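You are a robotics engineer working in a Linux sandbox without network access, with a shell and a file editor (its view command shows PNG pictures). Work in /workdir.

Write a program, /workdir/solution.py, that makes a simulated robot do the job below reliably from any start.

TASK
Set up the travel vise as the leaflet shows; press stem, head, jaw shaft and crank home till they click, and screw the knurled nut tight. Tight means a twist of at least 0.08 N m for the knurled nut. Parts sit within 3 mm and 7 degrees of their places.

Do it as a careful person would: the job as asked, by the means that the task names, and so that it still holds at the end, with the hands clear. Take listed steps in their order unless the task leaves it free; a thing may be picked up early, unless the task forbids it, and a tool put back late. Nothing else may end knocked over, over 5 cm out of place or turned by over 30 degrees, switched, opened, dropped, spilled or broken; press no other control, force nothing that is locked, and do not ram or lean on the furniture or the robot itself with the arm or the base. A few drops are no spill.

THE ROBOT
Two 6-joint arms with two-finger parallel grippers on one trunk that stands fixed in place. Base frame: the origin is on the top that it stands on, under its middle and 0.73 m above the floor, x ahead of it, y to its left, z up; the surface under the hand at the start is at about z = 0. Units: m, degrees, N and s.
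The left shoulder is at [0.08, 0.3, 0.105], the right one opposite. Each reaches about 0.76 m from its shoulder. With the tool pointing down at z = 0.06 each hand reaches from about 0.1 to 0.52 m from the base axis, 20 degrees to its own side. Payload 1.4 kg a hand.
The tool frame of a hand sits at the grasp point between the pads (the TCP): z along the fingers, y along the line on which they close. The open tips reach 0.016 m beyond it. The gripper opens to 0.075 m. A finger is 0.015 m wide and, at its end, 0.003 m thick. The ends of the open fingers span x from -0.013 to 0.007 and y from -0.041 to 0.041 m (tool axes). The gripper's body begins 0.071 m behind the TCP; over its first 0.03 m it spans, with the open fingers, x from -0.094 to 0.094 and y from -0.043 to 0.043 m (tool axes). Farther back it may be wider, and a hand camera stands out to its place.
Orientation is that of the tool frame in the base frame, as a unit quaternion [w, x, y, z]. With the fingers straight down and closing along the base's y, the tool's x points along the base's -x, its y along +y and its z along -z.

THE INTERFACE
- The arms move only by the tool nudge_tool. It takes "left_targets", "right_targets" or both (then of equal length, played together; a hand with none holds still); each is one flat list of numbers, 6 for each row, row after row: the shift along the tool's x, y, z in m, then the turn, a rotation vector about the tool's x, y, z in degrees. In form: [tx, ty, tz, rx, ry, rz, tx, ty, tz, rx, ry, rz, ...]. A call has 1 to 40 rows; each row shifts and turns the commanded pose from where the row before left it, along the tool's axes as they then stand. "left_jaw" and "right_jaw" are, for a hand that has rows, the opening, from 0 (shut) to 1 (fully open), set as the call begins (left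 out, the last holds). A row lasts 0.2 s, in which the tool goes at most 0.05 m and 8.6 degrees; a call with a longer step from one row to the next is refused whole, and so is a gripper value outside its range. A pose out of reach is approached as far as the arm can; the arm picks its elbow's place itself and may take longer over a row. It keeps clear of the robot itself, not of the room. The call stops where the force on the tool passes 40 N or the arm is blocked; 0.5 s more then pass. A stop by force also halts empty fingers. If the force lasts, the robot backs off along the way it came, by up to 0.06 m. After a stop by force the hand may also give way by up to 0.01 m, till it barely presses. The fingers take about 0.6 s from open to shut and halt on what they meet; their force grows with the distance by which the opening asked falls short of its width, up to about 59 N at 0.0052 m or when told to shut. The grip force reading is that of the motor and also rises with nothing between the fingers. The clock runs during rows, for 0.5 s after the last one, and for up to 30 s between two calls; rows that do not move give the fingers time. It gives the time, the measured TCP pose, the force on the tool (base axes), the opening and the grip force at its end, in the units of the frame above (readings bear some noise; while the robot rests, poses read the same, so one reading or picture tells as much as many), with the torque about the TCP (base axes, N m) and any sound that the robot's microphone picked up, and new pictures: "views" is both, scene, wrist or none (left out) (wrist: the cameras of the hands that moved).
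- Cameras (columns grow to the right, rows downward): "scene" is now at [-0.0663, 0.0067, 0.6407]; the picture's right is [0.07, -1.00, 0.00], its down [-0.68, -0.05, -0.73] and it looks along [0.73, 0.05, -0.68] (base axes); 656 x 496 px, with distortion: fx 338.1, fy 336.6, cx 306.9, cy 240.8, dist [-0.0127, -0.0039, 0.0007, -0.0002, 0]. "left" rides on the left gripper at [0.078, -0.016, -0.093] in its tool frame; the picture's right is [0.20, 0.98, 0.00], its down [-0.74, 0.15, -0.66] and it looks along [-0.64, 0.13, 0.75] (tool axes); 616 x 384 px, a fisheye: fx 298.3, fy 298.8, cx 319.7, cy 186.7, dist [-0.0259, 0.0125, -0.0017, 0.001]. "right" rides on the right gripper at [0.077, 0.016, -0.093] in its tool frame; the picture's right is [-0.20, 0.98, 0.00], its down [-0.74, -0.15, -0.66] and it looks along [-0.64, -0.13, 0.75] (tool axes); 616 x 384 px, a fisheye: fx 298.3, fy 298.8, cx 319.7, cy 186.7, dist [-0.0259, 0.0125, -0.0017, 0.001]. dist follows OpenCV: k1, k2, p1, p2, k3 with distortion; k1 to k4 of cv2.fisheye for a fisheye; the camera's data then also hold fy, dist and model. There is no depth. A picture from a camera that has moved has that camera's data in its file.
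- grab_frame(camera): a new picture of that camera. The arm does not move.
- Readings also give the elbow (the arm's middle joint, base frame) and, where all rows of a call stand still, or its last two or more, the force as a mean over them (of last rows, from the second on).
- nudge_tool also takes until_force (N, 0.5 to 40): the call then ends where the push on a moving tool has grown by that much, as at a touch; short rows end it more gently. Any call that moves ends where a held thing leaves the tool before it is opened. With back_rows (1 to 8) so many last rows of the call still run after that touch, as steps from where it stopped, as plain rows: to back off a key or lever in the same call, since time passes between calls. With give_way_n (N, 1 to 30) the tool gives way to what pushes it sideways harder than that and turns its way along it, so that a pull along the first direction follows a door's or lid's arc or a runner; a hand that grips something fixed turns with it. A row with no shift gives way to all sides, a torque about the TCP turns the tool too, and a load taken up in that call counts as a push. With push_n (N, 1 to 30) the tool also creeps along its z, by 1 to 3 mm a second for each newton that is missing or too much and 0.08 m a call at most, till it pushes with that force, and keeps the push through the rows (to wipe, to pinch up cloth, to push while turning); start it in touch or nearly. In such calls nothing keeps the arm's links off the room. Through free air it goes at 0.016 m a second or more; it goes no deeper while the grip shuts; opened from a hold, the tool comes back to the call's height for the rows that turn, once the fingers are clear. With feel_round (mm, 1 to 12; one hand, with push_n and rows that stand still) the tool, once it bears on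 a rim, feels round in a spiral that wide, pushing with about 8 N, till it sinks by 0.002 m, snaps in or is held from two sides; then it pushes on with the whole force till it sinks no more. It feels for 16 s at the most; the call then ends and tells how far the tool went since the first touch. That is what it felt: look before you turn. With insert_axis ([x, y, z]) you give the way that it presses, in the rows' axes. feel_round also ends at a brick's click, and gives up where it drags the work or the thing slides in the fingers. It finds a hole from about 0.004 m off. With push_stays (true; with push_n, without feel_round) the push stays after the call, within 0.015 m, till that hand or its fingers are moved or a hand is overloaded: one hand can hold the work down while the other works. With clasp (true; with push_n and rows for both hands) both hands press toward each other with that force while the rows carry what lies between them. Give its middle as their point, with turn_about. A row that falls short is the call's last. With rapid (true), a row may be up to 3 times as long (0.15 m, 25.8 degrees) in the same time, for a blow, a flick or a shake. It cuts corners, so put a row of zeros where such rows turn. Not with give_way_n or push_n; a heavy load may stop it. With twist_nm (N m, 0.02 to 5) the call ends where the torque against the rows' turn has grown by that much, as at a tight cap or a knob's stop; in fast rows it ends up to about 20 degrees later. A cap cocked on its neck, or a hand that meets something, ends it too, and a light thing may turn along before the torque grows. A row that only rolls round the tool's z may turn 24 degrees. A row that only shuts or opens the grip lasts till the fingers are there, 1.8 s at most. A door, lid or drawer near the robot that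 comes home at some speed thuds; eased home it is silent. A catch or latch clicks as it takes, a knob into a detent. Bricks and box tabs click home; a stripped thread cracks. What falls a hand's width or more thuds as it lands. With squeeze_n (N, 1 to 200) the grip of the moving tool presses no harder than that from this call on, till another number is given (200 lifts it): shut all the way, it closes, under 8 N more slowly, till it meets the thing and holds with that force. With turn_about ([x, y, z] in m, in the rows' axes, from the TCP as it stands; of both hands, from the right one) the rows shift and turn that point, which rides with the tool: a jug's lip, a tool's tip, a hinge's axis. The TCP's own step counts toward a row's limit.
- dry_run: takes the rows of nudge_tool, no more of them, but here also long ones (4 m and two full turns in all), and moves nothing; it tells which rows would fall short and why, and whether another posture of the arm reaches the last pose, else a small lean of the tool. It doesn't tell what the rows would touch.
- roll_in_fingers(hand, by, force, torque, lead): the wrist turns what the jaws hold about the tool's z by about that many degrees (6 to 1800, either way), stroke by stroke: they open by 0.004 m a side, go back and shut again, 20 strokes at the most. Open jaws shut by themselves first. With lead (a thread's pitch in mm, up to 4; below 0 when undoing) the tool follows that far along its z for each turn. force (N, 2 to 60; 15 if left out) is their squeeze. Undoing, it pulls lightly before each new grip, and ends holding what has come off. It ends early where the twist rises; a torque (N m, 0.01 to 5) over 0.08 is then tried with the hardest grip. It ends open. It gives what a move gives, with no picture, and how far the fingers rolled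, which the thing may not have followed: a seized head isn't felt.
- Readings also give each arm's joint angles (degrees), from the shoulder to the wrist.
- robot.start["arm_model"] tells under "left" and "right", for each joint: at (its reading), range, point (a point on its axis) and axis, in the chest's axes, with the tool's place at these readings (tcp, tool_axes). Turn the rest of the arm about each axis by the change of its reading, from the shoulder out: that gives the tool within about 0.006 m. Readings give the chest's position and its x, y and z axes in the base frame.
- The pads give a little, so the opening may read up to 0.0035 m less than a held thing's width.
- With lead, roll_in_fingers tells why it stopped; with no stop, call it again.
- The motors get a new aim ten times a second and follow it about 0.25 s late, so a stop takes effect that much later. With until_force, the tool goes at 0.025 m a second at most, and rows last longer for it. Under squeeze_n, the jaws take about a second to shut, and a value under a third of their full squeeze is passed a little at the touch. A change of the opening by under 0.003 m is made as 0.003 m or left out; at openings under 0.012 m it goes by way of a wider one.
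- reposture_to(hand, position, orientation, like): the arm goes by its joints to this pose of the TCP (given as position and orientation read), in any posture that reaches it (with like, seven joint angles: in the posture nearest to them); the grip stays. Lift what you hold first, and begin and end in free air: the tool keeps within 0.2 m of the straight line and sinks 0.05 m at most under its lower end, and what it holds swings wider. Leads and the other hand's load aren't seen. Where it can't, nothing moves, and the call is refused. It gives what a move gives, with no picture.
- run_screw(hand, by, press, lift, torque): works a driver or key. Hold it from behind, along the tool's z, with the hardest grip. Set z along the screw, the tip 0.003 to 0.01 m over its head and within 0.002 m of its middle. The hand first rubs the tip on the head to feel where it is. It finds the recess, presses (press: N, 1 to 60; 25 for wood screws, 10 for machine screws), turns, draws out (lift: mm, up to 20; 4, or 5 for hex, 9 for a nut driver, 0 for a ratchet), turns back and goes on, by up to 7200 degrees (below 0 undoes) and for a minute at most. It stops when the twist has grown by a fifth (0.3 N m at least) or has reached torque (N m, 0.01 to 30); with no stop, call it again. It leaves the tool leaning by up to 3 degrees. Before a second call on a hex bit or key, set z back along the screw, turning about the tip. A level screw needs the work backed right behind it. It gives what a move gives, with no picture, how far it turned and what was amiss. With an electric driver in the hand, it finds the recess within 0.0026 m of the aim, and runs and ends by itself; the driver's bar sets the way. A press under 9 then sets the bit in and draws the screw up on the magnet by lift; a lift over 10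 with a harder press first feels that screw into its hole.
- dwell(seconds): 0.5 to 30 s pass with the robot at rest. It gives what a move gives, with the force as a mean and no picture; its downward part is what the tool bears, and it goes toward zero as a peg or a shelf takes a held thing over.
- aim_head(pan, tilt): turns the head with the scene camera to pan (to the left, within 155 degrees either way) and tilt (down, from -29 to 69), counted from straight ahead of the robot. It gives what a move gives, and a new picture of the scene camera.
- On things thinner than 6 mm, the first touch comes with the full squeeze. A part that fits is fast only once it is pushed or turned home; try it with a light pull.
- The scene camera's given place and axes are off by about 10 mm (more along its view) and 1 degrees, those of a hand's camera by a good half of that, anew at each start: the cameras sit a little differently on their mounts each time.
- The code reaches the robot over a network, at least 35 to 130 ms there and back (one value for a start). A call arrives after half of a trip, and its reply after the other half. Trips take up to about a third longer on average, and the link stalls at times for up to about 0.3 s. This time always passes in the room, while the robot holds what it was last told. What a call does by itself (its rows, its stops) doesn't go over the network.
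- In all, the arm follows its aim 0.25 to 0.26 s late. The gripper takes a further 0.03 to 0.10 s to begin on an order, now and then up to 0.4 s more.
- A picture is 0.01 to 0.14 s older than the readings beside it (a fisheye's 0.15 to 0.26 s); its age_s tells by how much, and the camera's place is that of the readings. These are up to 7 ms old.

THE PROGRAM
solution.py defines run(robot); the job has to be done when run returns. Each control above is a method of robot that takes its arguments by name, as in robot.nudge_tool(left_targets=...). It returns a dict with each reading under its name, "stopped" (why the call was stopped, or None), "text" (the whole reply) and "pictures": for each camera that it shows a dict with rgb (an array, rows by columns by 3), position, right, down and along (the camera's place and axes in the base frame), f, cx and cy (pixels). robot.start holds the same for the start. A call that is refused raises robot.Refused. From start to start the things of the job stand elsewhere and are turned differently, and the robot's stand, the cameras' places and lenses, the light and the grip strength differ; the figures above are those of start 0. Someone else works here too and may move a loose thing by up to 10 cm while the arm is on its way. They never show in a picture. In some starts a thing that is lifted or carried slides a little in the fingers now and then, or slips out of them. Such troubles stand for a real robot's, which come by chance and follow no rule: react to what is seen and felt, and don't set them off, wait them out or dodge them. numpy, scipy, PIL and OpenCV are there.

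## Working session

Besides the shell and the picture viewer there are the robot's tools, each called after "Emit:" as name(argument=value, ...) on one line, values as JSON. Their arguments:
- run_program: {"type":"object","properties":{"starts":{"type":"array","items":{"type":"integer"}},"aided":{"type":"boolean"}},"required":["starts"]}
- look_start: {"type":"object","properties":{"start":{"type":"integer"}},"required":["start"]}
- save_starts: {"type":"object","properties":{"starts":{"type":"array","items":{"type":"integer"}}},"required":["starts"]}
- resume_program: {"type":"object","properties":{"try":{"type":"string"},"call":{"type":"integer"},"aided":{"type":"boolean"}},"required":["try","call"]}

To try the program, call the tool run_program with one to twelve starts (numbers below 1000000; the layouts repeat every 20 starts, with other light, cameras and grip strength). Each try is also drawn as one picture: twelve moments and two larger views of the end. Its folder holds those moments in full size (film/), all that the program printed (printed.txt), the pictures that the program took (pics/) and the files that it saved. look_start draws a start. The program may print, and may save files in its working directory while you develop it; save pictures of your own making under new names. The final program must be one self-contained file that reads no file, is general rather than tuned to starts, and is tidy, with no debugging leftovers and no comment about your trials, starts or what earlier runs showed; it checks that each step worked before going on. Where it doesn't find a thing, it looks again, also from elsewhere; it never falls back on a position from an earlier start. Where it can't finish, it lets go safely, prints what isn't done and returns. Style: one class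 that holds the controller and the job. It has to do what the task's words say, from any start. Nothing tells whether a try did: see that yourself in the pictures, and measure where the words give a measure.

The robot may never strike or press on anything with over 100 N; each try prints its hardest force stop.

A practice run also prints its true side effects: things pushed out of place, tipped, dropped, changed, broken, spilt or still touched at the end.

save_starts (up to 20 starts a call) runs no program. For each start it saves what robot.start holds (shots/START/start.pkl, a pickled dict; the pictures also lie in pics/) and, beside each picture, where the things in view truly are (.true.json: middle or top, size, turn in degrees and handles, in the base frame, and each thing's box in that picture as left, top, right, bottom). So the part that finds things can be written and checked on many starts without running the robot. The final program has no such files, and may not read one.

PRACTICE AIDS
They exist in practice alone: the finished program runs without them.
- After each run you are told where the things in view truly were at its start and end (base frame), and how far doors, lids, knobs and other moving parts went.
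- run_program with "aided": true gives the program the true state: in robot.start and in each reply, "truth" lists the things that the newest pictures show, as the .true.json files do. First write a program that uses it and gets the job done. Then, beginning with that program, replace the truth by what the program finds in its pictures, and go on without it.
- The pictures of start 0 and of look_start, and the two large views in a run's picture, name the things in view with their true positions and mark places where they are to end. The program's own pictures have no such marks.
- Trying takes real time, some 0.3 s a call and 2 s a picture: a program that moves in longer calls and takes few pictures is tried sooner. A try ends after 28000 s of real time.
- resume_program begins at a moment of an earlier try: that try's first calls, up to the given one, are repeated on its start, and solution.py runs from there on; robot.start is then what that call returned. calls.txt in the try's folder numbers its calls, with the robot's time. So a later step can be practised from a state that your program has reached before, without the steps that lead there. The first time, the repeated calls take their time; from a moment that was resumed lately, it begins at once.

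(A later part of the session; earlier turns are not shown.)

```bash
cd /workdir; sed -n 301,520p src/g_class.py; cat src/h_plan.py
```

```text
                raise RuntimeError(self.now['stopped'] or 'a pose was out of reach')

    def spaced(self, hand, path):
        arm, rows = self.arms[hand], []
        path = np.clip(path, *(arm.limits + [[DEG / 2], [-DEG / 2]]))
        for a, b in zip([arm.aim, *path], path):
            size = np.max(np.divide(gap(tool_at(arm.base, a), tool_at(arm.base, b)), (0.049, 8.5)))
            rows += list(np.linspace(a, b, 2 if size < 1 else int(2 * size) + 2)[1:])
        return rows

    def note(self, reply):
        """Takes in the readings. The joints' play is drawn anew as far as they have moved. Along its shaft, the vise
        goes with a hand that steadies it."""
        if self.steady_aim is not None:
            before, self.now = carry(self.tool_reading(self.helper), PAD), reply
            vise = self.things['pedestal']
            vise.local = vise.local @ shift(X * (vise.local[:3, 0] @ (carry(self.tool_reading(self.helper), PAD) - before)))
        self.now = reply
        if re.search('heard:.*(snap|click)', reply['text']):
            self.clicked.update(filter(None, map(self.held, HANDS)))
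        for hand, arm in self.arms.items():
            q, slot = angles_for(arm.base, self.tool_reading(hand)), self.slots[hand, 'play']
            kept = np.exp(-np.abs(q - arm.q).max() / (12 * DEG))
            self.covariance[slot] *= kept
            self.covariance[:, slot] *= kept
            self.covariance[slot, slot] += (1 - kept ** 2) * np.diag(PLAY ** 2)
            arm.q, arm.play, arm.opening = q, arm.play * kept, reply[hand + '_gripper_width']
        for name in self.bodies():
            self.loosen(name, spread(0.02, 0.02))

    def rows_along(self, hand, corners, pace=1.0):
        """Rows through corners in joint space, slow at the ends of each stretch."""
        rows = []
        for a, b in zip(corners, corners[1:]):
            tools = tool_at(self.arms[hand].base, np.linspace(a, b, 21))
            steps = np.array([gap(s, t) for s, t in zip(tools, tools[1:])]).max(0) * 20
            count = int(max(steps[0] / 0.045, steps[1] / 8, np.abs(b - a).max() / (10 * DEG)) / pace * 1.3) + 2
            t = np.arange(1, count + 1) / count
            rows += list(a + np.outer(t - 0.28 * np.sin(2 * np.pi * t) / (2 * np.pi), b - a)) + [b]
        return rows

    def give(self, hand, q, force, point):
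        """The angles by which the soft joints give under a force at a point of the tool."""
        base = self.arms[hand].base
        return jacobian(base, q).T @ np.r_[np.cross(carry(tool_at(base, q), point), force), force] / STIFFNESS

    def command(self, hand, q):
        """The command that brings the joints to these angles with the load that the hand bears."""
        arm, name = self.arms[hand], self.held(hand)
        sag = self.give(hand, q, -arm.burden * Z, carry(self.things[name].local, MODELS[name].middle)) if name else 0
        return q - arm.offset - arm.play + arm.trim - sag

    def command_for(self, hand, tool):
        return self.command(hand, angles_for(self.arms[hand].base, tool))

    def line(self, hand, tool, step=0.012):
        """Rows that take the tool straight to a pose."""
        arm = self.arms[hand]
        start, end = tool_at(arm.base, np.array([arm.aim, self.command_for(hand, tool)]))
        twist = to_twist(inverse(start) @ end)
        count = int(max(np.linalg.norm(twist[3:]) / step, np.linalg.norm(twist[:3]) / (5 * DEG))) + 1
        return angles_for(arm.base, np.array([start @ from_twist(twist * (k + 1) / count) for k in range(count)]))

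    def glide(self, hand, tool, step=0.012, gain=0.5):
        """Goes straight to a pose, and trims the next command by a share of the miss. Gives the miss, as a twist."""
        arm = self.arms[hand]
        self.drive({hand: self.line(hand, tool, step)})
        arm.trim = np.clip(arm.trim + gain * (angles_for(arm.base, tool) - self.angles(hand)), -4 * DEG, 4 * DEG)
        return to_twist(inverse(tool) @ self.world(hand))

    def settle(self, hand, tool, within=0.8 * MM, tries=6):
        for k in range(tries):
            miss = self.glide(hand, tool, gain=0.7 if k < 2 else 0.5)
            if np.linalg.norm(miss[3:]) < within and np.linalg.norm(miss[:3]) < 700 * within * DEG:
                return

    def set_jaw(self, hand, opening, **options):
        self.drive({hand: [self.arms[hand].aim]}, **{hand + '_jaw': min(opening / WIDEST, 1.0)}, **options)

    # ------------------------------------------------------------ planning

    def obstacles(self, hand, skip=()):
        """Solids that an arm has to keep clear of, each with its pose and an extra margin. If the other arm is to be
        skipped, it counts as parked."""
        found = [(self.shape(name).solids, self.world(name), 6 * MM if self.rough(name) else 0)
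                 for name in self.bodies() if name not in skip and self.things[name].parent != hand]
        other, margin = other_hand(hand), 4 * MM if self.steady_aim is not None else 15 * MM
        found += [(solids, place, margin) for solids, place in self.arm_solids(other, other in skip)]
        return found + [(MAST, np.eye(4), ALOOF)]

    def clearance(self, hand, q, opening, obstacles, load=None, floor=0):
        """How far an arm stays from the table, the obstacles and itself, for each of a stack of joint angles.
        A load is a part's name and its pose in the hand; the table counts as lower by the floor."""
        frames = chain(self.arms[hand].base, q)
        sets = {**LINK_BALLS[hand], 6: hand_balls(hand, opening)}
        if load:
            sets[6] = np.vstack([sets[6], np.c_[carry(load[1], LOAD_BALLS[load[0]][:, :3]), LOAD_BALLS[load[0]][:, 3]]])
        spheres = {k: np.concatenate([b[:, :3] @ frames[:, k, :3, :3].transpose(0, 2, 1) + frames[:, k, None, :3, 3],
                                      np.broadcast_to(b[:, 3:], (len(q), len(b), 1))], -1) for k, b in sets.items()}
        moving = np.concatenate([spheres[k] for k in (1, 2, 3, 6)], 1)
        least = (moving[..., 2] - moving[..., 3]).min(1) + floor
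        for solids, place, margin in obstacles:
            corners = carry(place, np.vstack([s.corners for s in solids]))
            reach = moving[..., 3:] + margin + 0.03
            near = ((moving[..., :3] > corners.min(0) - reach) & (moving[..., :3] < corners.max(0) + reach)).all(-1)
            if near.any():
                apart = distance_to(solids, place, moving[near][:, None], margin + 0.03) - margin
                np.minimum.at(least, np.nonzero(near)[0], apart)
        for k in (0, 1):
            own = (spheres[6][..., :3] - frames[:, k, None, :3, 3]) @ frames[:, k, :3, :3]
            apart = distance_to(LINKS[hand][k], np.eye(4), np.concatenate([own, spheres[6][..., 3:]], -1))
            least = np.minimum(least, apart - ALOOF)
        wrist = np.linalg.norm(frames[:, 5, :2, 3] - self.arms[hand].base[:2], axis=1)
        return np.minimum(np.minimum(least, wrist - 0.04), 0.03)

    def strain(self, hand, tools):
        """A cost for each of a stack of tool poses: it grows near the joints' ends and where the hand's body is low."""
        arm = self.arms[hand]
        q = angles_for(arm.base, tools) - arm.offset
        room = np.minimum(q - arm.limits[0], arm.limits[1] - q) / DEG
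        room[..., 2] = np.minimum(room[..., 2], q[..., 2] / DEG - 22)
        corners = np.vstack([s.corners for s in LINKS[hand][6]])
        lowest = (tools[..., 2, :3] @ corners.T).min(-1) + tools[..., 2, 3]
        wrist = np.linalg.norm(tools[..., :2, 3] - tools[..., :2, :3] @ TIP - arm.base[:2], axis=-1)
        cost = (ramp(room, 22, 0) ** 2).sum(-1) + 1.5 * ramp(lowest, 0.055, 0.01) + 2 * ramp(wrist, 0.14, 0.07)
        return np.where((room.min(-1) > 2.5) & (lowest > 0.012) & (wrist > 0.07), cost, np.inf)

    def load(self, hand):
        name = self.held(hand)
        return name and (name, self.things[name].local)

    def route(self, hand, goal, opening, margin, effort):
        """Corners in joint space of a clear way to the goal: straight, by raised places, or found by random trees
        with an effort. A load is carried low."""
        arm, obstacles, load = self.arms[hand], self.obstacles(hand) + self.clutter, self.load(hand)
        ends = np.array([self.angles(hand), goal])
        places, rooms = tool_at(arm.base, ends)[:, :3, 3], self.clearance(hand, ends, opening, obstacles, load)
        known, bounds = {}, arm.limits + np.radians([[4, 4, 25, 4, 12, 4], [-4, -4, -4, -4, -12, -4]])
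        if rooms[1] < -3 * MM:
            return None

        def clear(a, b):
            key = a.tobytes(), b.tobytes()
            if key not in known:
                q = np.linspace(a, b, int(np.abs(b - a).max() / (3 * DEG)) + 4)
                away = np.linalg.norm(tool_at(arm.base, q)[:, None, :3, 3] - places, axis=2)
                needed = np.minimum((rooms - 2 * MM + 0.15 * away).min(1), margin)
                known[key] = all((self.clearance(hand, q[k::3], opening, obstacles, load) >= needed[k::3]).all()
                                 for k in range(3))
            return known[key]

        def raised(q):
            tool = tool_at(arm.base, q)
            tools = np.array([shift(up * Z) @ tool @ shift(-back * Z)
                              for up, back in ((0.04, 0), (0, 0.05), (0.09, 0), (0, 0.11), (0.07, 0.06), (0.16, 0))])
            options = [*angles_for(arm.base, tools), *(q - np.radians([0, k, 0, 0, 0, 0]) for k in (15, 30))]
            return [[q]] + [[q, option] for option in np.clip(options, *bounds)]

        def length(path):
            steps = np.abs(np.diff(path, axis=0) * [1, 1, 1, 0.6, 0.6, 0.4]).max(1) + 0.15
            return steps.sum() + (4 * tool_at(arm.base, np.array(path))[:, 2, 3].max() if load else 0)

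        def passes(path):
            legs = list(zip(path, path[1:]))
            return all(clear(a, b) for a, b in legs[:1] + legs[::-1])

        trees = [raised(q) for q in ends]
        trees[0] += [[ends[0], *arm.trail[:k + 1]] for k in range(len(arm.trail))]
        path = next(filter(passes, sorted((a + b[::-1] for a, b in itertools.product(*trees)), key=length)), None)
        trees = path or [list(filter(passes, tree)) for tree in trees]
        for k in range(0 if path else effort):
            middle = (ends[k % 2], ends.mean(0), PARKED[hand])[k % 3]
            target = np.clip(middle + self.random.normal(size=6) * 30 * DEG, *bounds)
            branch = min(trees[k % 2], key=lambda branch: np.linalg.norm(branch[-1] - target))
            stride = min(self.random.uniform(0.1, 0.9), np.linalg.norm(target - branch[-1]))
            q = branch[-1] + stride * unit(target - branch[-1])
            if not (load and tool_at(arm.base, q)[2, 3] > 0.2 + k / 2000) and clear(branch[-1], q):
                trees[k % 2].append(branch + [q])
                facing = min(trees[1 - k % 2], key=lambda branch: np.linalg.norm(branch[-1] - q))
                if clear(q, facing[-1]):
                    path = (branch + [q] + facing[::-1])[::1 - 2 * (k % 2)]
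                    break
        corners = path and path[:1]
        while path and len(path) > 1:
            path = path[next((k for k in range(len(path) - 1, 1, -1) if clear(path[0], path[k])), 1):]
            corners.append(path[0])
        return corners

    def way_to(self, hand, goal, opening, effort=600, needed=True):
        """A route, or None; the other arm is parked first if it is idle and in the way. One that is needed may be
        narrow."""
        other, width = other_hand(hand), opening or self.arms[hand].opening
        idle = goal is not PARKED[hand] and not self.held(other) and other != self.helper
        crowd = [(solids, place, 0.04) for solids, place in self.arm_solids(other)]
        path = None
        if not idle or self.clearance(hand, goal[None], width, crowd, self.load(hand), floor=1) > 0.02:
            path = self.route(hand, goal, width, 0.016, 0 if idle else effort)
        if path is None and idle:
            self.park(other)
            path = self.route(hand, goal, width, 0.016, effort)
        return path or needed and self.route(hand, goal, width, 0.005, 2 * effort)

    def follow(self, hand, path, opening):
        arm = self.arms[hand]
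        corners = [arm.aim] + [self.command(hand, q) for q in path[1:]]
        arm.trail = path[-2::-1]
        jaw = {} if opening is None else {hand + '_jaw': min(opening / WIDEST, 1.0)}
        self.drive({hand: self.rows_along(hand, corners, 0.6 if self.held(hand) else 0.9)}, **jaw)

    def travel(self, hand, goal, opening=None):
        """Takes an arm to joint angles, or its tool to a pose."""
        path = self.way_to(hand, angles_for(self.arms[hand].base, goal) if goal.ndim == 2 else goal, opening)
        if not path:
            raise RuntimeError(f'the {hand} arm found no clear way')
        self.follow(hand, path, opening)

    def park(self, hand):
        if np.abs(self.angles(hand) - PARKED[hand]).max() > 8 * DEG:
            self.travel(hand, PARKED[hand])


    def reachable(self, hand, tool):
        """A pose, turned about the TCP as far as the ends of the joints need it to be."""
        arm, weights = self.arms[hand], np.array([0.01, 0.01, 0.01, 1, 1, 1])
        low, high = arm.limits + arm.offset + np.radians([[3, 3, 20, 3, 3, 3], [-3] * 6])
        q = angles_for(arm.base, tool)
        for _ in range(6 * ((q < low) | (q > high)).any()):
            q = np.clip(q, low, high)
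            free, back = (q > low) & (q < high), inverse(tool_at(arm.base, q))
            rows = weights[:, None] * (adjoint(back) @ jacobian(arm.base, q))[:, free]
            q[free] += np.clip(np.linalg.lstsq(rows, weights * to_twist(back @ tool), rcond=None)[0], -0.3, 0.3)
        return tool_at(arm.base, np.clip(q, low, high))

    def aim_camera(self, hand, points, name, distance, slope, across=0 * X):
        """Brings a hand's camera to where it sees points, looking down by the sine of a slope and across a direction.
        False if there is no such place."""
        arm, mount, middle = self.arms[hand], self.things[EYES[hand]].local, points.mean(0)
        swing = np.arctan2(*(middle - arm.base)[1::-1])
        angles = np.radians(list(itertools.product(range(60, 200, 10), range(-60, 61, 15), range(-90, 91, 30))))
        tools = np.tile(np.eye(4), (len(angles), 1, 1))
        tools[:, :3, :3] = (rotations(Z, swing) @ rotations(Y, angles[:, 0]) @ rotations(X, angles[:, 1])
                            @ rotations(Z, angles[:, 2]))
        sight = unit(np.array([-0.38, -0.09 * np.sign(mount[1, 3]), 0.92]))
        tools[:, :3, 3] = middle - tools[:, :3, :3] @ (mount[:3, 3] + distance * sight)
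        q, sights = angles_for(arm.base, tools), tools[:, :3, :3] @ sight
        costs = self.strain(hand, tools) + 0.2 * np.abs(q - arm.q).sum(1) + 8 * ramp(np.abs(q[:, 0]), 1.4, 2.2)
        costs += 4 * np.abs(sights[:, 2] + slope) + 3 * (unit(sights[:, :2]) @ unit(across[:2])) ** 4
        obstacles, options = self.obstacles(hand) + self.clutter, [(np.inf, None)] * 8
        for k in np.argsort(costs)[:200]:
            if costs[k] < min(options[7][0], options[0][0] + 3) and self.clearance(hand, q[k:k + 1], WIDEST, obstacles) > 0.02:
                eye = tools[k] @ mount
                seen = carry(inverse(eye), points)
                lost = hidden(seen, self.screens(hand, name, eye)) | ~in_picture(arm.lens, seen)
                options = sorted(options + [(costs[k] + 6 * lost.mean(), k)], key=lambda option: option[0])
        for (cost, k), effort in zip(options[:8] + options[:4], [0] * 8 + [400] * 4):
            path = cost < np.inf and self.way_to(hand, q[k], WIDEST, effort, False)
            if path:
                self.follow(hand, path, WIDEST)
                return True
        return False

    def seats(self, name):
        """The poses in which a part may sit in the vise."""
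        if name == 'pedestal':
            return [self.site]
        fit = FITS[name]
        parent = self.world(fit.parent) if fit.parent in self.done else self.seats(fit.parent)[0]
        return [parent @ seat for seat in fit.seats]

    def lying(self, name):
        """The pose of a part to plan with: clear of the table, even if it seems to reach into it."""
        return shift(max(0.7 * MM - carry(self.world(name), HULLS[name])[:, 2].min(), 0) * Z) @ self.world(name)

    def room_on_table(self, name, places, keep_site_free=True):
        """How far a part at each of these poses is from all else on the table."""
        shape = LOAD_BALLS[name]
        spheres = np.concatenate([shape[:, :3] @ places[:, :3, :3].transpose(0, 2, 1) + places[:, None, :3, 3],
                                  np.broadcast_to(shape[:, 3:], (len(places), len(shape), 1))], -1)
        solids = [(self.shape(other).solids, self.world(other)) for other in self.bodies()
                  if other != name and self.things[other].parent not in HANDS]
        solids += [item[:2] for item in self.clutter] + [(MAST, np.eye(4))] + keep_site_free * [(WORK_ROOM, self.site)]
        solids += [(LINKS[hand][0], shift(arm.base)) for hand, arm in self.arms.items()]
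        return np.min([distance_to(*item, spheres, 0.04) for item in solids], axis=0)

    def stages(self, name):
        """Free poses on the table at which a part can be set down, with a cost for being near other things or
        near where it was set down before."""
        look, middle = LOOKS[name], MODELS[name].middle
        stances = [stance for stance in look.stances if not stance.stand]
        stances += look.knocked if name in self.fumbled or not stances else []
        places = np.array([shift([x, y, 0]) @ turn(Z, yaw) @ shift(-carry(stance.pose, middle) * [1, 1, 0]) @ stance.pose
                           for x in np.arange(0.17, 0.43, 0.05) for y in np.arange(-0.25, 0.21, 0.05)
                           for stance in stances for yaw in range(0, look.period if stance.pose[2, 2] > 0.9 else 360, 30)])
        room = self.room_on_table(name, places)
        chosen = np.argsort(self.random.uniform(0, 0.004, len(room)) - room)[:max(300, 150 * len(stances))]
        chosen = chosen[room[chosen] > 0.012]
        middles = places[chosen, :3] @ np.r_[middle, 1]
        used = sum(np.linalg.norm(middles - point, axis=1) < 0.06 for point in self.staged[name])
        return places[chosen], ramp(room[chosen], 0.04, 0.01) + used

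    def passable(self, name, hand, grips, k, tool, back, more=()):
        """The opening with which the hand can take or leave a part in a grip at a tool pose, or None. It carries it
        as far as back, and keeps clear of some more obstacles."""
        base = self.arms[hand].base
        obstacles = self.obstacles(hand, (name, other_hand(hand))) + self.clutter + list(more)
        q = angles_for(base, np.array([shift(t * back) @ tool for t in (0, 0.3, 0.6, 1)]))
        if self.clearance(hand, q, grips.widths[k], obstacles).min() < -1 * MM:
            return None
        q = angles_for(base, np.array([self.reachable(hand, tool @ shift(-t * HOVER * Z)) for t in (0, 0.3, 0.6, 1)]))
        obstacles.append((MODELS[name].solids, tool @ inverse(grips.poses[k]), 0))
        for extra, needed in ((0.024, 3 * MM), (0.016, 1 * MM), (0.012, -1 * MM)):
            rooms = self.clearance(hand, q, min(grips.widths[k] + extra, WIDEST), obstacles, floor=needed + 1 * MM)
            if rooms.min() > needed and rooms[-1] > 4 * MM:
                return min(grips.widths[k] + extra, WIDEST)
        return None

    def handling(self, name, places, back=LIFT * Z, lean=0):
        """What it costs each hand to hold a part in each grip at these places, and to move back from there by a vector.
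        With a lean, the part is turned by that about the line of the pads and stands on an edge."""
        grips = GRIPS[name]
        local = grips.poses @ shift(PAD) @ turn(Y, lean) @ shift(-PAD)
        ups, drops = np.einsum('pi,kij->pkj', places[:, 2], local), np.zeros((len(places), len(local)))
        if lean:
            rows, stance = np.unique(np.round(places[:, 2], 6), axis=0, return_inverse=True)
            heights = np.einsum('pi,kij->pkj', rows, local @ np.linalg.inv(grips.poses))
            drops = ((heights[..., :3] @ HULLS[name].T).min(-1) + heights[..., 3])[stance.ravel()]
        tips = ups[..., 3] - drops + 0.016 * ups[..., 2] - np.abs(ups[..., 1]) * (grips.widths / 2 + 0.008)
        body = ups[..., 3] - drops - 0.061 * ups[..., 2] - 0.08 * np.abs(ups[..., 0])
        p, k = np.nonzero((tips - 5 * MM * np.abs(ups[..., 0]) + 2 * MM * ups[..., 0] > 1.5 * MM) & (body > 0.01))
        step = Record(back=back, costs=np.full((len(places), len(HANDS), len(local)), np.inf, np.float32), openings={},
                      tool=lambda p, k: places[p] @ local[k] - drops[p, k][..., None, None] * np.outer(np.r_[Z, 0], np.r_[0 * Z, 1]))
        for h, hand in enumerate(HANDS):
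            step.costs[p, h, k] = self.strain(hand, step.tool(p, k)) + 0.5 * self.strain(hand, shift(back) @ step.tool(p, k))
        return step

    def plan(self, name, aside=False):
        """The first of the cheapest moves that bring a part to its seat: the hand, the grip, the opening, and either
        the seat's number or the place on the table where it is to be gripped anew. None if there is no such move."""
        grips, fit, seats = GRIPS[name], FITS.get(name), np.array(self.seats(name))
        first = self.handling(name, self.lying(name)[None])
        last = self.handling(name, seats, seats[0, :3, :3] @ -fit.way * (fit.travel + 0.012) if fit else LIFT * Z)
        first.costs += grips.costs + self.penalties[name]
        last.costs += self.fitting_costs(name, seats) + self.penalties[name]
        entered = self.entered(name)
        if entered:
            last.costs[np.argsort([gap(seat, self.world(name))[1] for seat in seats])[1:]] = np.inf
        takes, leaves = None, []

        def least(costs):
            return tuple(np.unravel_index(np.argmin(costs), costs.shape))

        def holds(step, index):
            place, hand, k = index
            if index not in step.openings:
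                step.openings[index] = self.passable(name, HANDS[hand], grips, k, step.tool(place, k), step.back)
            if step.openings[index] is None:
                step.costs[index] = np.inf
            return step.openings[index]

        for _ in range(1200):
            held, lying = [np.minimum(last.costs.min(0), 20 if aside else np.inf)], [None]
            if takes is None and not entered and (aside or (first.costs + held[0]).min() > REGRIP + 1.5):
                stages, crowding = self.stages(name)
                takes = self.handling(name, stages)
                takes.costs += grips.costs
                for lean in range(-LEANS.get(name, 0), LEANS.get(name, 0) + 1, 10):
                    leaves.append(self.handling(name, stages, lean=lean))
                    leaves[-1].costs += crowding[:, None, None] + REGRIP + abs(lean) / 8
            if takes:
                leaving = np.minimum.reduce([leave.costs for leave in leaves])
                for _ in range(3):
                    lying.append((takes.costs + held[-1]).min((1, 2)))
                    held.append((leaving + lying[-1][:, None, None]).min(0))
            totals = first.costs + held
            totals[0] += np.inf if aside else 0
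            regrips, hand, k = least(totals)
            if totals.min() == np.inf:
                break
            steps = [(first, (0, hand, k))]
            for left in range(regrips, 0, -1):
                index = (np.argmin(leaving[:, hand, k] + lying[left]), hand, k)
                hand, k = least(takes.costs[index[0]] + held[left - 1])
                steps += [(min(leaves, key=lambda leave: leave.costs[index]), index), (takes, (index[0], hand, k))]
            steps.append((last, (np.argmin(last.costs[:, hand, k]), hand, k)))
            if all([holds(*step) for step in steps[:2 if aside else None]]):
                step, (place, hand, k) = steps[1]
                return Record(name=name, hand=HANDS[hand], grip=k, opening=holds(*steps[0]),
                              seat=place if step is last else None,
                              place=step.tool(place, k) @ inverse(grips.poses[k]), cost=totals.min())
        return None

    def plan_haul(self, name):
        """A pinch that lifts a part where no proper grip fits, best one in which it can be laid down as it was laid
        out: the hand, the grip, the opening, and the point that the fingers close on."""
        grips = loose_grips(name, self.lying(name))
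        tools = self.lying(name) @ grips.poses
        costs = np.array([self.strain(hand, tools) + self.strain(hand, shift(LIFT * Z) @ tools) for hand in HANDS])
        costs += grips.costs + 4 * ramp(overturned(name, -grips.poses[:, :3, 2]), 55, 135)
        costs += self.random.uniform(0, 1, costs.shape)
        for h, k in zip(*np.unravel_index(np.argsort(costs, axis=None)[:np.isfinite(costs).sum()], costs.shape)):
            opening = self.passable(name, HANDS[h], grips, k, tools[k], LIFT * Z)
            if opening:
                return HANDS[h], grips.poses[k], opening, grips.handles[k]
        spheres = np.r_[carry(self.world(name), MODELS[name].middle), MODELS[name].radius][None]
        self.clutter = [item for item in self.clutter if distance_to(*item[:2], spheres) > 0.03]
        raise RuntimeError(f'the {name} lies where no hand can get at it')

    def fitting_costs(self, name, seats):
        """What speaks against each grip for putting a part in its seat: a finger that is in the way, a hand that leaves
        no room for the bracing one, or a wrist that can't turn the nut to and fro."""
        poses = GRIPS[name].poses
        costs = np.zeros((len(seats), 2, len(poses)))
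        if name in FITS:
            costs[..., np.abs(poses[:, :3, 1] @ FITS[name].way) > 0.9] = np.inf
        if name in BRACING:
            lean, least = np.arcsin(np.clip(poses[:, :3, 2] @ FITS[name].way, -1, 1)) / DEG, BRACING[name].lean
            costs += np.where(lean < least, np.inf, ramp(lean, least + 15, least))
            costs += 3 * np.abs((seats[:, None] @ poses)[:, None, :, 2, 1])
            costs[:, HANDS.index(BRACING[name].hand)] = np.inf
        if name in STEEPEST:
            costs += np.where(steep(name, poses), 0, 2 if name == 'stem' and not self.entered(name) else np.inf)
        if name == 'nut':
            for angle in (-STROKE / 2, STROKE / 2):
                costs += self.handling(name, seats @ turn(Z, angle), FITS[name].travel * Z).costs
        return costs
```

```bash
cd /workdir; sed -n 1,290p src/i_act.py
```

```text
    # ------------------------------------------------------------ finding

    def nearest_hands(self, point):
        """The free hands, the nearest first."""
        return sorted((hand for hand in HANDS if not self.held(hand) and hand != self.helper),
                      key=lambda hand: np.linalg.norm(self.arms[hand].base - point))

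    def visit(self, points, name=None, distance=0.18, slope=0.8, across=0 * X):
        """Brings a free hand's camera to where it sees points. Gives the hand, or None."""
        hands = self.nearest_hands(points.mean(0))
        for attempt, hand in enumerate(hands[:1] + hands):
            if attempt and other_hand(hand) in hands:
                self.park(other_hand(hand))
            if self.aim_camera(hand, points, name, distance, slope, across):
                return hand
        return None

    def confirm(self, name, knocked=False):
        """Looks closely at the place where a part is thought to be, from two sides if need be, and follows it if it
        lies farther off. What was taken for another part in the same place is forgotten."""
        shape, first, across = MODELS[name], carry(self.world(name), LOOKS[name].anchor), 0 * X
        for _ in range(4):
            point, points = carry(self.world(name), LOOKS[name].anchor), carry(self.world(name), shape.spots[::6])
            hand = self.visit(points, name, 0.16 + shape.radius, 0.8, across)
            view = hand and self.look(hand)
            if not (hand and any(self.spot(view, hand, name, point, reach, knocked) for reach in (0.06, 0.17))):
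                if not hand or across.any():
                    break
                across = point - self.world(EYES[hand])[:3, 3]
            elif np.linalg.norm(carry(self.world(name), LOOKS[name].anchor) - point) < 0.04:
                self.things[name].rough = False
                for other in [other for other in LOOKS if other in self.things and self.things[other].rough]:
                    if np.linalg.norm(carry(self.world(other), LOOKS[other].anchor) - point) < 0.015:
                        self.forget(other)
                return True
        self.misleading.append((name, first))
        self.forget(name)
        return False

    def outlooks(self, name):
        """Pictures in which to look for a lost part: from above, then from the hands all over the table."""
        for hand in self.nearest_hands(0 * X):
            self.park(hand)
        for _ in range(2):
            yield 'scene', self.picture('scene')
        for x, y in itertools.product((0.2, 0.36, 0.52), (0, -0.18, 0.18, -0.36, 0.34)):
            hand = self.visit(np.array([[x, y, 0]]), distance=0.28)
            if hand:
                yield hand, self.look(hand)

    def find_in_vise(self, name):
        """Looks whether a part has stayed in its seat, or somewhere on its way there."""
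        fit, shape = FITS[name], MODELS[name]
        seats = [fit.seats[0] @ shift(-depth * fit.way) for depth in np.arange(0.003, fit.travel, 0.01)]
        hand = self.visit(np.vstack([carry(self.world(fit.parent) @ seat, shape.spots[::25]) for seat in seats]), None, 0.2)
        if not hand:
            return False
        view, loose = self.look(hand), spread(3, 1 + 4 * np.abs(fit.way))
        place = inverse(self.world(EYES[hand])) @ self.world(fit.parent)
        best = max((match(view, shape, place @ seat, 2 * loose, self.screens(hand)) for seat in seats), key=quality)
        if quality(best) < SURE + 0.05 or best.seen.share < 0.3:
            return False
        self.attach(name, fit.parent, inverse(place) @ best.place, loose)
        self.absorb(name, EYES[hand], best)
        return True

    def find(self, name):
        """Makes sure of where a part is."""
        knocked, parent = name in self.fumbled, FITS[name].parent if name in FITS else None
        if name in self.things and self.things[name].rough and self.things[name].parent in self.done:
            self.forget(name)
        if name in self.things and (not self.things[name].rough or self.confirm(name, knocked)):
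            return
        if knocked and parent in self.done and self.find_in_vise(name):
            return
        for camera, view in self.outlooks(name):
            if self.spot(view, camera, name, knocked=knocked) and self.confirm(name, knocked):
                return
        self.misleading = []
        self.fumbled.add(name)
        raise RuntimeError(f'the {name} was not found')

    # ------------------------------------------------------------ taking and leaving

    def withdraw(self, hand):
        """Draws a hand back along its fingers."""
        self.glide(hand, self.reachable(hand, self.world(hand) @ shift(-HOVER * Z)), 0.008, gain=0)

    def missing(self, view, name):
        """Whether a part should show in a picture and doesn't, nor anything that is joined to it. If so, it has to be
        looked for anew."""
        whole = self.done if name in self.done else [name]
        verdicts = [view.seen.get(part) for part in whole]
        if False in verdicts and True not in verdicts:
            self.things[whole[0]].rough = True
        return self.things[whole[0]].rough

    def reach_for(self, hand, name, grip, opening):
        """Brings the open fingers round a part. False if it is not where it was."""
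        planned = self.world(name)
        self.travel(hand, self.reachable(hand, planned @ grip @ shift(-HOVER * Z)), opening)
        for back in (HOVER, HOVER / 2):
            self.settle(hand, self.reachable(hand, self.world(name) @ grip @ shift(-back * Z)), 2 * MM, 3)
            if self.missing(self.look(hand, name), name):
                return False
            if np.greater(gap(planned @ grip, self.world(name) @ grip), (0.012, 10 if name != 'nut' else 180)).any():
                return False
        self.glide(hand, self.world(name) @ grip @ shift(-4 * MM * Z), 0.005)
        self.settle(hand, self.world(name) @ grip)
        return True

    def shut(self, hand, width, force=200):
        """Grips something of a width; if the fingers find something else, they open again and withdraw."""
        opening = self.arms[hand].opening
        self.set_jaw(hand, 0, squeeze_n=force)
        if -4.5 * MM < self.arms[hand].opening - width < 2 * MM:
            return True
        self.set_jaw(hand, opening)
        self.withdraw(hand)
        return False

    def pick(self, name, move):
        """Grips a part and lifts it. False if it was not where it was thought to be."""
        hand, grip, width = move.hand, GRIPS[name].poses[move.grip], GRIPS[name].widths[move.grip]
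        if not self.reach_for(hand, name, grip, move.opening):
            return False
        miss = (inverse(self.world(name) @ grip) @ self.world(hand))[:3, 3] * [1, 0, 1]
        if not self.shut(hand, width):
            self.things[name].rough = True
            return False
        pads, droop = adjoint(grip @ shift(PAD)), 6 if name == 'pedestal' else 1.5
        self.attach(name, hand, inverse(grip @ shift(miss)), pads @ spread(droop, [0.8, 0.4, 0.8]) @ pads.T)
        self.arms[hand].burden = WEIGHTS.get(name, 0.3)
        if not self.entered(name):
            self.glide(hand, shift(LIFT * Z) @ self.world(hand), 0.006)
        self.check_hold(hand, name)
        return True

    def check_hold(self, hand, name):
        """Looks how a part sits in the fingers; if it does not show as it should, it may have slid or swung far."""
        pads = adjoint(inverse(self.things[name].local) @ shift(PAD))
        for loose in (spread(0, 0), spread([4, 12, 4], [5, 0.5, 5]), spread([4, 30, 4], [6, 0.5, 6])):
            if self.arms[hand].opening < 1 * MM:
                raise RuntimeError(f'the {name} slipped out of the fingers')
            self.loosen(name, pads @ loose @ pads.T)
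            if self.look(hand, name).seen[name] is not False:
                return
        raise RuntimeError(f'the {name} does not sit in the fingers as it should')

    def let_go(self, hand, extra=0.016):
        width = self.arms[hand].opening
        self.set_jaw(hand, width + 0.006)
        self.set_jaw(hand, width + extra)

    def lower(self, name, tool, heights):
        """Lowers a held part through heights over a pose of the tool until it bears, and lets go of it."""
        hand = self.things[name].parent
        for height in heights:
            self.glide(hand, shift(height * Z) @ tool, gain=0)
            if self.world(hand)[2, 3] - tool[2, 3] - height > 3.5 * MM:
                break
        self.arms[hand].burden = 0
        self.glide(hand, shift(-2 * MM * Z) @ self.world(hand), gain=0)
        reached = self.world(name)
        self.let_go(hand)
        self.lay(name, reached, 3, 2)
        self.staged[name].append(carry(reached, MODELS[name].middle))
        self.things[name].rough = True
        self.withdraw(hand)

    def put(self, name, place):
        """Sets a held part down on the table."""
        hand = self.things[name].parent

        def tool(height):
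            return shift(height * Z) @ place @ inverse(self.things[name].local)
        self.travel(hand, tool(LIFT))
        self.settle(hand, tool(0.012), 1.5 * MM)
        self.check_hold(hand, name)
        self.settle(hand, tool(0.006), 1.5 * MM)
        self.lower(name, tool(0), np.arange(4, -9, -1.5) * MM)
        if name not in self.fumbled:
            self.things[name].rough = False
            if not self.look(hand, name).seen[name]:
                self.things[name].rough = True
                self.fumbled.add(name)

    def set_down(self, name, overturn=False):
        """Puts a held part on a free place of the table, however it sits in the fingers; if need be it is let go
        leaning, a little above the table, or right where it is. To overturn it, it is laid on another of its sides."""
        self.fumbled.add(name)
        hand, (places, costs) = self.things[name].parent, self.stages(name)
        arm, obstacles = self.arms[hand], self.obstacles(hand, (other_hand(hand),)) + self.clutter
        alike, unusual = places[:, 2, :3] @ self.world(name)[2, :3], overturned(name, places[:, 2, :3])
        costs = costs + np.sqrt(unusual) / 2 + (20 * (alike > 0.95) * (unusual > 5) if overturn else -2 * alike)
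        leans = np.vstack([self.random.normal(size=(len(places), 3)) * [k, k, 0] for k in range(0, 36, 3)])
        drops = np.maximum(self.random.uniform(-0.03, 0.025, len(leans)), 0)
        places, costs = np.tile(places, (12, 1, 1)), np.tile(costs, 12) + np.linalg.norm(leans, axis=1) / 8 + drops / 0.01
        places[:, :3, :3] = Rotation.from_rotvec(leans * DEG).as_matrix() @ places[:, :3, :3]
        places[:, 2, 3] = 0.005 + drops - (places[:, 2, :3] @ HULLS[name].T).min(1)
        tools, opening = places @ inverse(self.things[name].local), arm.opening + 0.016
        costs += sum(self.strain(hand, t) for t in (tools, shift(LIFT * Z) @ tools, tools @ shift(-HOVER * Z)))

        def roomy(k):
            q = angles_for(arm.base, np.array([tools[k], shift(LIFT * Z) @ tools[k], tools[k] @ shift(-HOVER * Z)]))
            return self.clearance(hand, q, opening, obstacles, floor=0.003) > 0.004
        for k in itertools.islice((k for k in np.argsort(costs)[:np.isfinite(costs).sum()] if roomy(k).all()), 3):
            path = self.way_to(hand, angles_for(arm.base, shift(LIFT * Z) @ tools[k]), None)
            if path:
                self.follow(hand, path, None)
                self.settle(hand, shift(0.006 * Z) @ tools[k], 1.5 * MM)
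                break
        spheres = hand_balls(hand, opening)
        room = min(carry(self.world(name), HULLS[name])[:, 2].min() + 0.012,
                   (carry(self.world(hand), spheres[:, :3])[:, 2] - spheres[:, 3]).min() + 2 * MM)
        self.lower(name, self.world(hand), -np.arange(0, room, 2 * MM))

    def haul(self, name):
        """Lifts a part out of a corner and sets it down in the open, or on another side if it lay there already."""
        overturn = self.room_on_table(name, self.world(name)[None], False)[0] > 0.012
        hand, grip, opening, handle = self.plan_haul(name)
        if self.reach_for(hand, name, grip, opening):
            self.set_jaw(hand, 0, squeeze_n=40)
            self.attach(name, hand, shift(-carry(inverse(grip), handle) * Y) @ inverse(grip), np.zeros((6, 6)))
            self.loosen(name, adjoint(shift(handle)) @ spread(10, 3) @ adjoint(shift(handle)).T)
            self.arms[hand].burden = WEIGHTS.get(name, 0.3)
            if self.arms[hand].opening < 1 * MM:
                raise RuntimeError(f'the {name} escaped the fingers')
            self.glide(hand, shift(LIFT * Z) @ self.world(hand), 0.006)
            self.look(hand, name)
            self.set_down(name, overturn)

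    def fetch(self, name, aside=False):
        """Takes a part with a grip in which it can go to its seat, or only puts it aside. Gives the move."""
        for k in range(8):
            self.find(name)
            move = self.move = self.plan(name, aside)
            if move is None and (k > 4 or self.entered(name)):
                break
            if move is None:
                self.haul(name)
            elif self.pick(name, move):
                if move.seat is not None:
                    return move
                self.put(name, move.place)
                if aside:
                    return move
        raise RuntimeError(f'the {name} could not be taken')

    # ------------------------------------------------------------ fitting

    def offset(self, name, seat):
        """Where the mouth of a part is, from its place when the part sits in its seat."""
        fit = FITS[name]
        return carry(inverse(self.world(fit.parent) @ seat) @ self.world(name), fit.mouth) - fit.mouth

    def depth(self, name, seat):
        """How far a part still has to go."""
        return -self.offset(name, seat) @ FITS[name].way

    def entered(self, name, lead=2 * MM):
        """Whether a part is in its place in the vise, at least by a lead."""
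        fit = FITS.get(name)
        return bool(fit and fit.parent in self.done and -0.01 < self.depth(name, fit.seats[0]) < fit.travel - lead
                    and np.linalg.norm(np.cross(self.offset(name, fit.seats[0]), fit.way)) < 6 * MM)

    def holding(self, name, seat, depth, aside=0 * X, wiggle=0):
        """The tool's pose that holds a part at this depth before its seat; wiggles tip and turn it about its mouth."""
        fit = FITS[name]
        tip = turn(turn(fit.way, 145 * wiggle)[:3, :3] @ Y, 2 * (wiggle > 0)) @ turn(fit.way, (0, 2, -2)[wiggle % 3])
        return (self.world(fit.parent) @ seat @ shift(fit.mouth + aside - depth * fit.way) @ tip @ shift(-fit.mouth)
                @ inverse(self.things[name].local))

    def pushing(self, hand, tool, force):
        """The command that holds a pose and pushes with a force at the pads."""
        return self.command_for(hand, tool) + self.give(hand, self.angles(hand), force, PAD)

    def push(self, hand, tool, force, rows=2):
        """Holds a pose and pushes; a hand that steadies the vise pushes back."""
        aims = {hand: self.pushing(hand, tool, force)}
        if self.steady_aim is not None:
            aims[self.helper] = self.steady_aim + self.give(self.helper, self.angles(self.helper), -force, PAD)
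        rows = max(rows, *(int(np.abs(aim - self.arms[h].aim).max() / (3 * DEG)) + 1 for h, aim in aims.items()))
        self.drive({h: np.linspace(self.arms[h].aim, aim, rows + 1)[1:] for h, aim in aims.items()})

    def way(self, name):
        return self.world(FITS[name].parent)[:3, :3] @ FITS[name].way

    def feed(self, name, seat, until, step, most):
```

```bash
cd /workdir; sed -n 291,521p src/i_act.py; cat src/j_job.py src/z_run.py
```

```text
        """Moves a held part on toward its seat. Where it catches, the push grows to a force and it is wiggled."""
        hand, force, stalls, depth = self.things[name].parent, 0, 0, self.depth(name, seat)
        while depth > until and stalls < (2 if depth < HOME else most + 2):
            self.push(hand, self.holding(name, seat, depth - step, wiggle=max(stalls - 2, 0)), force * self.way(name))
            if depth - self.depth(name, seat) > 0.8 * MM:
                depth, stalls, force = self.depth(name, seat), 0, max(force - 0.5, 0)
            else:
                stalls, force = stalls + 1, min(force + 1, most)
        return depth

    def seek(self, name, seat, until):
        """Rubs a held part round the mouth of its place in a growing spiral, till it drops in."""
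        hand, fit, depth = self.things[name].parent, FITS[name], self.depth(name, seat)
        middle, radius, offset = 0 * X, 1.5 * MM, self.offset(name, seat)
        for angles in np.arange(0, 10 * 360, 30).reshape(-1, 4):
            lead, roll = min(depth, self.depth(name, seat)) - 2 * MM, 3 * np.sin(angles[0] * 0.4 * DEG)
            tools = [self.holding(name, seat @ turn(fit.way, roll), lead, middle + radius * aside)
                     for aside in around(fit.way, Y, angles)]
            self.drive({hand: [self.pushing(hand, tool, self.way(name)) for tool in tools]})
            before, offset = offset, self.offset(name, seat)
            aside = offset - (offset @ fit.way) * fit.way
            if self.depth(name, seat) < max(until, depth - 2.5 * MM) or np.linalg.norm(aside) > 6 * MM:
                return
            middle = middle - 0.3 * aside
            radius += (0.25 if np.linalg.norm(offset - before) > 1.5 * MM else 0.7) * MM
            if radius > 0.013:
                return

    def centre(self, name, seat):
        """Takes into the filter that the mouth of a held part is in its place."""
        fit = FITS[name]
        sideways = (np.eye(3) - np.outer(fit.way, fit.way)) / (0.6 * MM)
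        rows = sideways @ np.c_[-skew(fit.mouth), np.eye(3)]
        self.loosen(name, spread(0, 1.5))
        self.update(self.relative(name, fit.parent), rows.T @ rows, -rows.T @ sideways @ self.offset(name, seat))

    def watch(self, name, seat, slope, across):
        """Brings the free hand's camera to where it sees a held part and its place."""
        hand, fit = other_hand(self.things[name].parent), FITS[name]
        mouth = carry(self.world(fit.parent) @ seat, fit.mouth - fit.travel * fit.way)
        points = mouth + 0.014 * np.array([Z, -Z, Z / 2, -Z / 2, X / 2, -X / 2, Y / 2, -Y / 2])
        spots = MODELS[name].spots[np.linalg.norm(MODELS[name].spots - fit.mouth, axis=1) < 0.025]
        points = np.vstack([points, carry(self.world(name), spots[::len(spots) // 8 + 1])])
        if self.aim_camera(hand, points, name, 0.22, slope, across):
            self.helper = hand

    def brace(self, name, seat):
        """Grips the vise with the free hand, to push back against a part that goes in from the side."""
        hand, part, fit = BRACING[name].hand, BRACING[name].part, FITS[name]
        grips, step = GRIPS[part], self.handling(part, self.world(part)[None], 0 * X)
        way, tools = self.world(fit.parent)[:3, :3] @ fit.way, self.world(part) @ grips.poses
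        costs = step.costs[0, HANDS.index(hand)] + grips.costs + 3 * np.abs(tools[:, 2, 1]) + tools[:, :3, 2] @ way
        costs[np.abs(grips.widths - BRACING[name].width * MM) > MM] = np.inf
        for margin, k in itertools.product((0.018, 0.008), np.argsort(costs)[:min(np.isfinite(costs).sum(), 30)]):
            holder = [(solids, shift(depth * way) @ place, margin) for solids, place in self.arm_solids(other_hand(hand))
                      for depth in (0, self.depth(name, seat))]
            opening = self.passable(part, hand, grips, k, tools[k], 0 * X, holder)
            if opening:
                break
        else:
            raise RuntimeError(f'no hold on the {part} was found')
        self.helper = hand
        if not (self.reach_for(hand, part, grips.poses[k], opening) and self.shut(hand, grips.widths[k])):
            raise RuntimeError(f'the {part} could not be held')
        self.steady_aim = self.arms[hand].aim
        self.loosen('pedestal', table_spread(self.world('pedestal'), 0 * X, 0.5, 0.7, 0.1))

    def dismiss(self):
        """The helping hand lets go of the vise, if it holds it, and goes away."""
        hand, bracing = self.helper, self.steady_aim is not None
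        self.helper = self.steady_aim = None
        if bracing:
            self.let_go(hand)
            self.loosen('pedestal', table_spread(self.world('pedestal'), 0 * X, 1, 1.5, 0.1))
            self.withdraw(hand)
            self.look(hand)
        if hand:
            self.park(hand)

    def align(self, name, seat, distances):
        """Brings a held part in line with its place, a little short of it, till new pictures change nothing."""
        hand, travel = self.things[name].parent, FITS[name].travel
        for distance in distances:
            self.settle(hand, self.holding(name, seat, travel + distance))
            before = self.holding(name, seat, travel)
            self.check_hold(hand, name)
            if self.helper:
                self.look(self.helper)
            if distance == distances[-1] and gap(before, self.holding(name, seat, travel))[0] < 0.6 * MM:
                break

    def engage(self, name, seat):
        """Starts a held part into its place; after a miss it draws back and is looked at from another side."""
        hand, fit = self.things[name].parent, FITS[name]
        inside = fit.travel - (2 if name == 'nut' else 5) * MM
        for across in around(Z, self.world(fit.parent)[:3, 3] - self.world(EYES[hand])[:3, 3], (0, 50, -50)):
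            if name not in BRACING:
                self.watch(name, seat, 0.45, across)
            self.align(name, seat, (0.012, 0.005, 0.005, 0.005))
            self.settle(hand, self.holding(name, seat, fit.travel + 0.004), 0.6 * MM)
            for distance in (3, 2, 1, 0):
                self.glide(hand, self.holding(name, seat, fit.travel + distance * MM), gain=0.4)
            if self.feed(name, seat, inside, 2.5 * MM, 2) > inside:
                self.seek(name, seat, inside)
                self.feed(name, seat, inside, 2.5 * MM, 4)
            self.check_hold(hand, name)
            if name == 'nut':
                inside = min(inside, self.depth(name, seat) - 2 * MM)
            if self.start_thread(seat) if name == 'nut' else self.entered(name, 3.5 * MM):
                return self.centre(name, seat)
            self.push(hand, self.holding(name, seat, fit.travel + 0.006), 0 * X)
        raise RuntimeError(f'the {name} did not go in')

    def strength(self, hand, way):
        """The hardest push along a way before the command leads the hand too far or the fingers slide."""
        give = self.give(hand, self.angles(hand), way, PAD)
        return min(STRONGEST, 23.5 * DEG / np.abs(give).max())

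    def press(self, name, seat):
        """Pushes a part home with a growing force, until it clicks."""
        hand, way, depth = self.things[name].parent, self.way(name), self.depth(name, seat)
        most = min(self.strength(pusher, way) for pusher in (hand, self.helper) if pusher)
        for k, force in enumerate(np.minimum(np.arange(6, 40, 2), most)):
            depth = max(min(depth, self.depth(name, seat) + force * FLEX), 0)
            self.push(hand, self.holding(name, seat, depth - 2 * MM, wiggle=max(k - 5, 0)), force * way, 3)
            if name in self.clicked:
                break
        self.push(hand, self.holding(name, seat, 0 if name in self.clicked else depth), 0 * X, 5)
        if name not in self.clicked:
            raise RuntimeError(f'the {name} did not click')

    def slide(self, name, seat):
        """Takes a collar down the stem until it bears."""
        hand, depth = self.things[name].parent, self.feed(name, seat, 0, 5 * MM, 9)
        if depth > HOME:
            raise RuntimeError(f'the {name} jammed')
        self.push(hand, self.holding(name, seat, depth - 2 * MM), 4 * self.way(name))

    def stroke(self, seat):
        """The angles from a seat of the nut, clockwise, between which the hand that holds it can turn."""
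        hand, angles = self.things['nut'].parent, np.arange(0, 101, 10)
        ends = []
        for sign in (-1, 1):
            tools = np.array([self.holding('nut', seat @ turn(-Z, sign * a), FITS['nut'].travel) for a in angles])
            rooms = self.clearance(hand, angles_for(self.arms[hand].base, tools), 0.028, self.obstacles(hand, self.done))
            ends.append(sign * angles[np.cumprod((self.strain(hand, tools) < np.inf) & (rooms > 5 * MM))[1:].sum()])
        if ends[1] - ends[0] < 80:
            raise RuntimeError('the wrist cannot turn the nut in this grip')
        return ends

    def swing(self, seat, angle, depth, force=0):
        """Turns the hand about the stud to an angle from a seat of the nut, and pushes. Gives the twist it meets."""
        hand, start = self.things['nut'].parent, -heading(inverse(self.world('head') @ seat) @ self.world('nut'))
        angles = np.linspace(start, angle, int(abs(angle - start) / 7) + 3)[1:]
        self.drive({hand: [self.pushing(hand, self.holding('nut', seat @ turn(-Z, a), depth), -force * Z) for a in angles]})
        return self.now[hand + '_ft_torque'][2]

    def start_thread(self, seat):
        """Turns the nut back and then on, and tries it with a light pull."""
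        self.dismiss()
        for angle, force in zip(self.stroke(seat), (2, 4)):
            self.swing(seat, angle, self.depth('nut', seat) - 1.5 * MM, force)
        self.swing(seat, angle, self.depth('nut', seat), 1)
        depth = self.depth('nut', seat)
        self.swing(seat, angle, depth + 2 * MM, -3)
        if self.depth('nut', seat) < depth + 2.2 * MM and self.entered('nut', 0):
            return True
        for angle in (angle, 0):
            self.swing(seat, angle, FITS['nut'].travel + 0.006)
        return False

    def screw(self, seat):
        """Turns the nut down stroke by stroke, until the fingers slip on it with more twist than makes it tight.
        A first stroke with open fingers tells the wrist's own friction; the last turn takes the head's play back."""
        hand, (first, last), height = self.things['nut'].parent, self.stroke(seat), 2 * MM
        idle, twists = [], []
        while len(twists) < 200:
            self.push(hand, self.world(hand), 0 * X)
            self.set_jaw(hand, 0.028)
            self.swing(seat, first, height)
            self.settle(hand, self.holding('nut', seat @ turn(-Z, first), height), 0.7 * MM, 4)
            if idle and not self.shut(hand, 0.018, 34 if len(twists) < 140 else 50):
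                self.lose('nut')
                raise RuntimeError('the nut did not stay on the stud')
            angles = np.arange(first + 20, last + 1, 20)
            if not idle:
                idle = [self.swing(seat, angle, height) for angle in angles]
                continue
            for angle in angles:
                twists.append(self.swing(seat, angle, height, 1.5 * (len(twists) < 40)) - np.mean(idle))
                recent = np.sort(twists[-5:])
                if len(recent) == 5 and recent[2] > TIGHT and recent[4] > 1.4 * TIGHT:
                    self.swing(seat, angle - 6, height)
                    return
        raise RuntimeError('the nut did not come tight')

    def insert(self, name, seat):
        """Brings a held part to its seat in the vise, or on from where it sits. A stem that sticks, or is held too
        much from the side, is left to drop in before it is pressed."""
        hand, fit, entered = self.things[name].parent, FITS[name], self.entered(name)
        if not entered:
            self.travel(hand, self.holding(name, seat, fit.travel + 0.012))
        if name in BRACING:
            for slope, across in () if entered else ((0.9, 0 * X), (0.1, self.way(name))):
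                self.watch(name, seat, slope, across)
                self.align(name, seat, (0.012, 0.007))
            self.brace(name, seat)
        if not entered:
            self.engage(name, seat)
        if name not in BRACING:
            self.dismiss()
        if name == 'nut':
            self.screw(seat)
        elif fit.clicks:
            stuck = self.feed(name, seat, 0, 5 * MM, 3) > 2 * HOME
            if name != 'stem' or entered or not stuck and steep(name, self.world(hand)):
                self.press(name, seat)
        else:
            self.slide(name, seat)

    def leave(self, name, depth):
        """Lets go of a part at a depth before its seat, and looks at it. True if it shows."""
        hand, fit = self.things[name].parent, FITS[name]
        self.push(hand, self.world(hand), 0 * X)
        self.let_go(hand)
        self.arms[hand].burden = 0
        loose = spread(3, 1 + (1 if name in self.clicked else 3) * np.abs(fit.way))
        self.attach(name, fit.parent, fit.seats[0] @ shift(-depth * fit.way), loose)
        self.withdraw(hand)
        self.dismiss()
        return self.look(hand, name).seen[name]

    # ------------------------------------------------------------ the job

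    def lose(self, name):
        """Notes that a part has to be looked for anew, and that it may lie in any way."""
        if self.things[name].parent in HANDS:
            self.arms[self.things[name].parent].burden = 0
        self.forget(name)
        self.fumbled.add(name)

    def recover(self):
        """Frees the hands after a step has failed, and makes the grip that it failed in less welcome."""
        move, self.move = self.move, None
        if move:
            poses = GRIPS[move.name].poses
            alike = np.einsum('kij,ij->k', poses[:, :3, :3], poses[move.grip, :3, :3]) > 2.9
            self.penalties[move.name][HANDS.index(move.hand)] += alike
        for hand in HANDS:
            name = self.held(hand)
            if name and self.arms[hand].opening < 1 * MM:
                self.lose(name)
                self.withdraw(hand)
            elif name and self.entered(name, 3.5 * MM):
                self.fumbled.add(name)
                if not self.leave(name, self.depth(name, FITS[name].seats[0])):
                    self.lose(name)
            elif name:
                back = -0.015 * self.way(name) if self.entered(name, -0.01) else 0 * X
                self.glide(hand, shift(back) @ self.world(hand), 0.004, gain=0)
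                self.dismiss()
                self.set_down(name)
        self.dismiss()

    def set_pedestal(self):
        """Clears a site that both hands can work at, and puts the pedestal there."""
        for name in LOOKS:
            if name not in self.things:
                self.find(name)
        for name in FITS:
            spheres = np.c_[carry(self.world(name), LOAD_BALLS[name][:, :3]), LOAD_BALLS[name][:, 3]]
            if self.things[name].parent is None and distance_to(WORK_ROOM, self.site, spheres) < 0:
                self.fetch(name, aside=True)
        self.put('pedestal', self.fetch('pedestal').place)
        self.find('pedestal')
        if np.greater(gap(self.world('pedestal'), self.site), (0.02, 10)).any():
            raise RuntimeError('the pedestal does not stand where it was put')

    def sits(self, name):
        """Whether a part is down in its seat; in doubt, it is looked at from the side."""
        if not self.entered(name, FITS[name].travel - 2 * MM):
            hand = self.visit(carry(self.world(name), LOAD_BALLS[name][:8, :3]), name, 0.17, 0.3)
            if hand:
                self.loosen(name, spread(1, 0.5 + 2 * np.abs(FITS[name].way)))
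                self.look(hand, name)
        return self.entered(name, FITS[name].travel - 2.7 * MM)

    def mount(self, name):
        """Puts a part into the vise, and makes sure that it has clicked or that it sits there."""
        fit = FITS[name]
        self.find('pedestal')
        for _ in range(2):
            if name not in self.clicked:
                self.insert(name, fit.seats[self.fetch(name).seat])
                if not self.leave(name, HOME * (fit.clicks and name not in self.clicked)) and name not in self.clicked:
                    self.lose(name)
                    self.find(name)
            if name in self.clicked or not fit.clicks and self.sits(name):
                return
            self.fumbled.add(name)
        raise RuntimeError(f'the {name} does not sit in its place')

    def attempt(self, action, *arguments, tries=10):
        """Tries a step until it works."""
        for _ in range(tries):
            try:
                self.recover()
                action(*arguments)
                self.move = None
                return True
            except Exception as trouble:
                print(f'trouble: {trouble}')
        return False

    def clear_hands(self):
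        for hand in HANDS:
            if self.held(hand):
                self.let_go(hand)
                self.lose(self.held(hand))
            self.park(hand)

    def build(self):
        """Does the job, step by step."""
        self.attempt(self.overview)
        for name in ('pedestal', *FITS):
            if not (self.attempt(self.mount, name) if name in FITS else self.attempt(self.set_pedestal)):
                break
            self.done.append(name)
            print(f'the {name} is in place')
        self.attempt(self.clear_hands, tries=3)
        undone = [name for name in ('pedestal', *FITS) if name not in self.done]
        print(f'not done: {", ".join(undone)}' if undone else 'the vise is set up')


def run(robot):
    ViseBuilder(robot).build()
```

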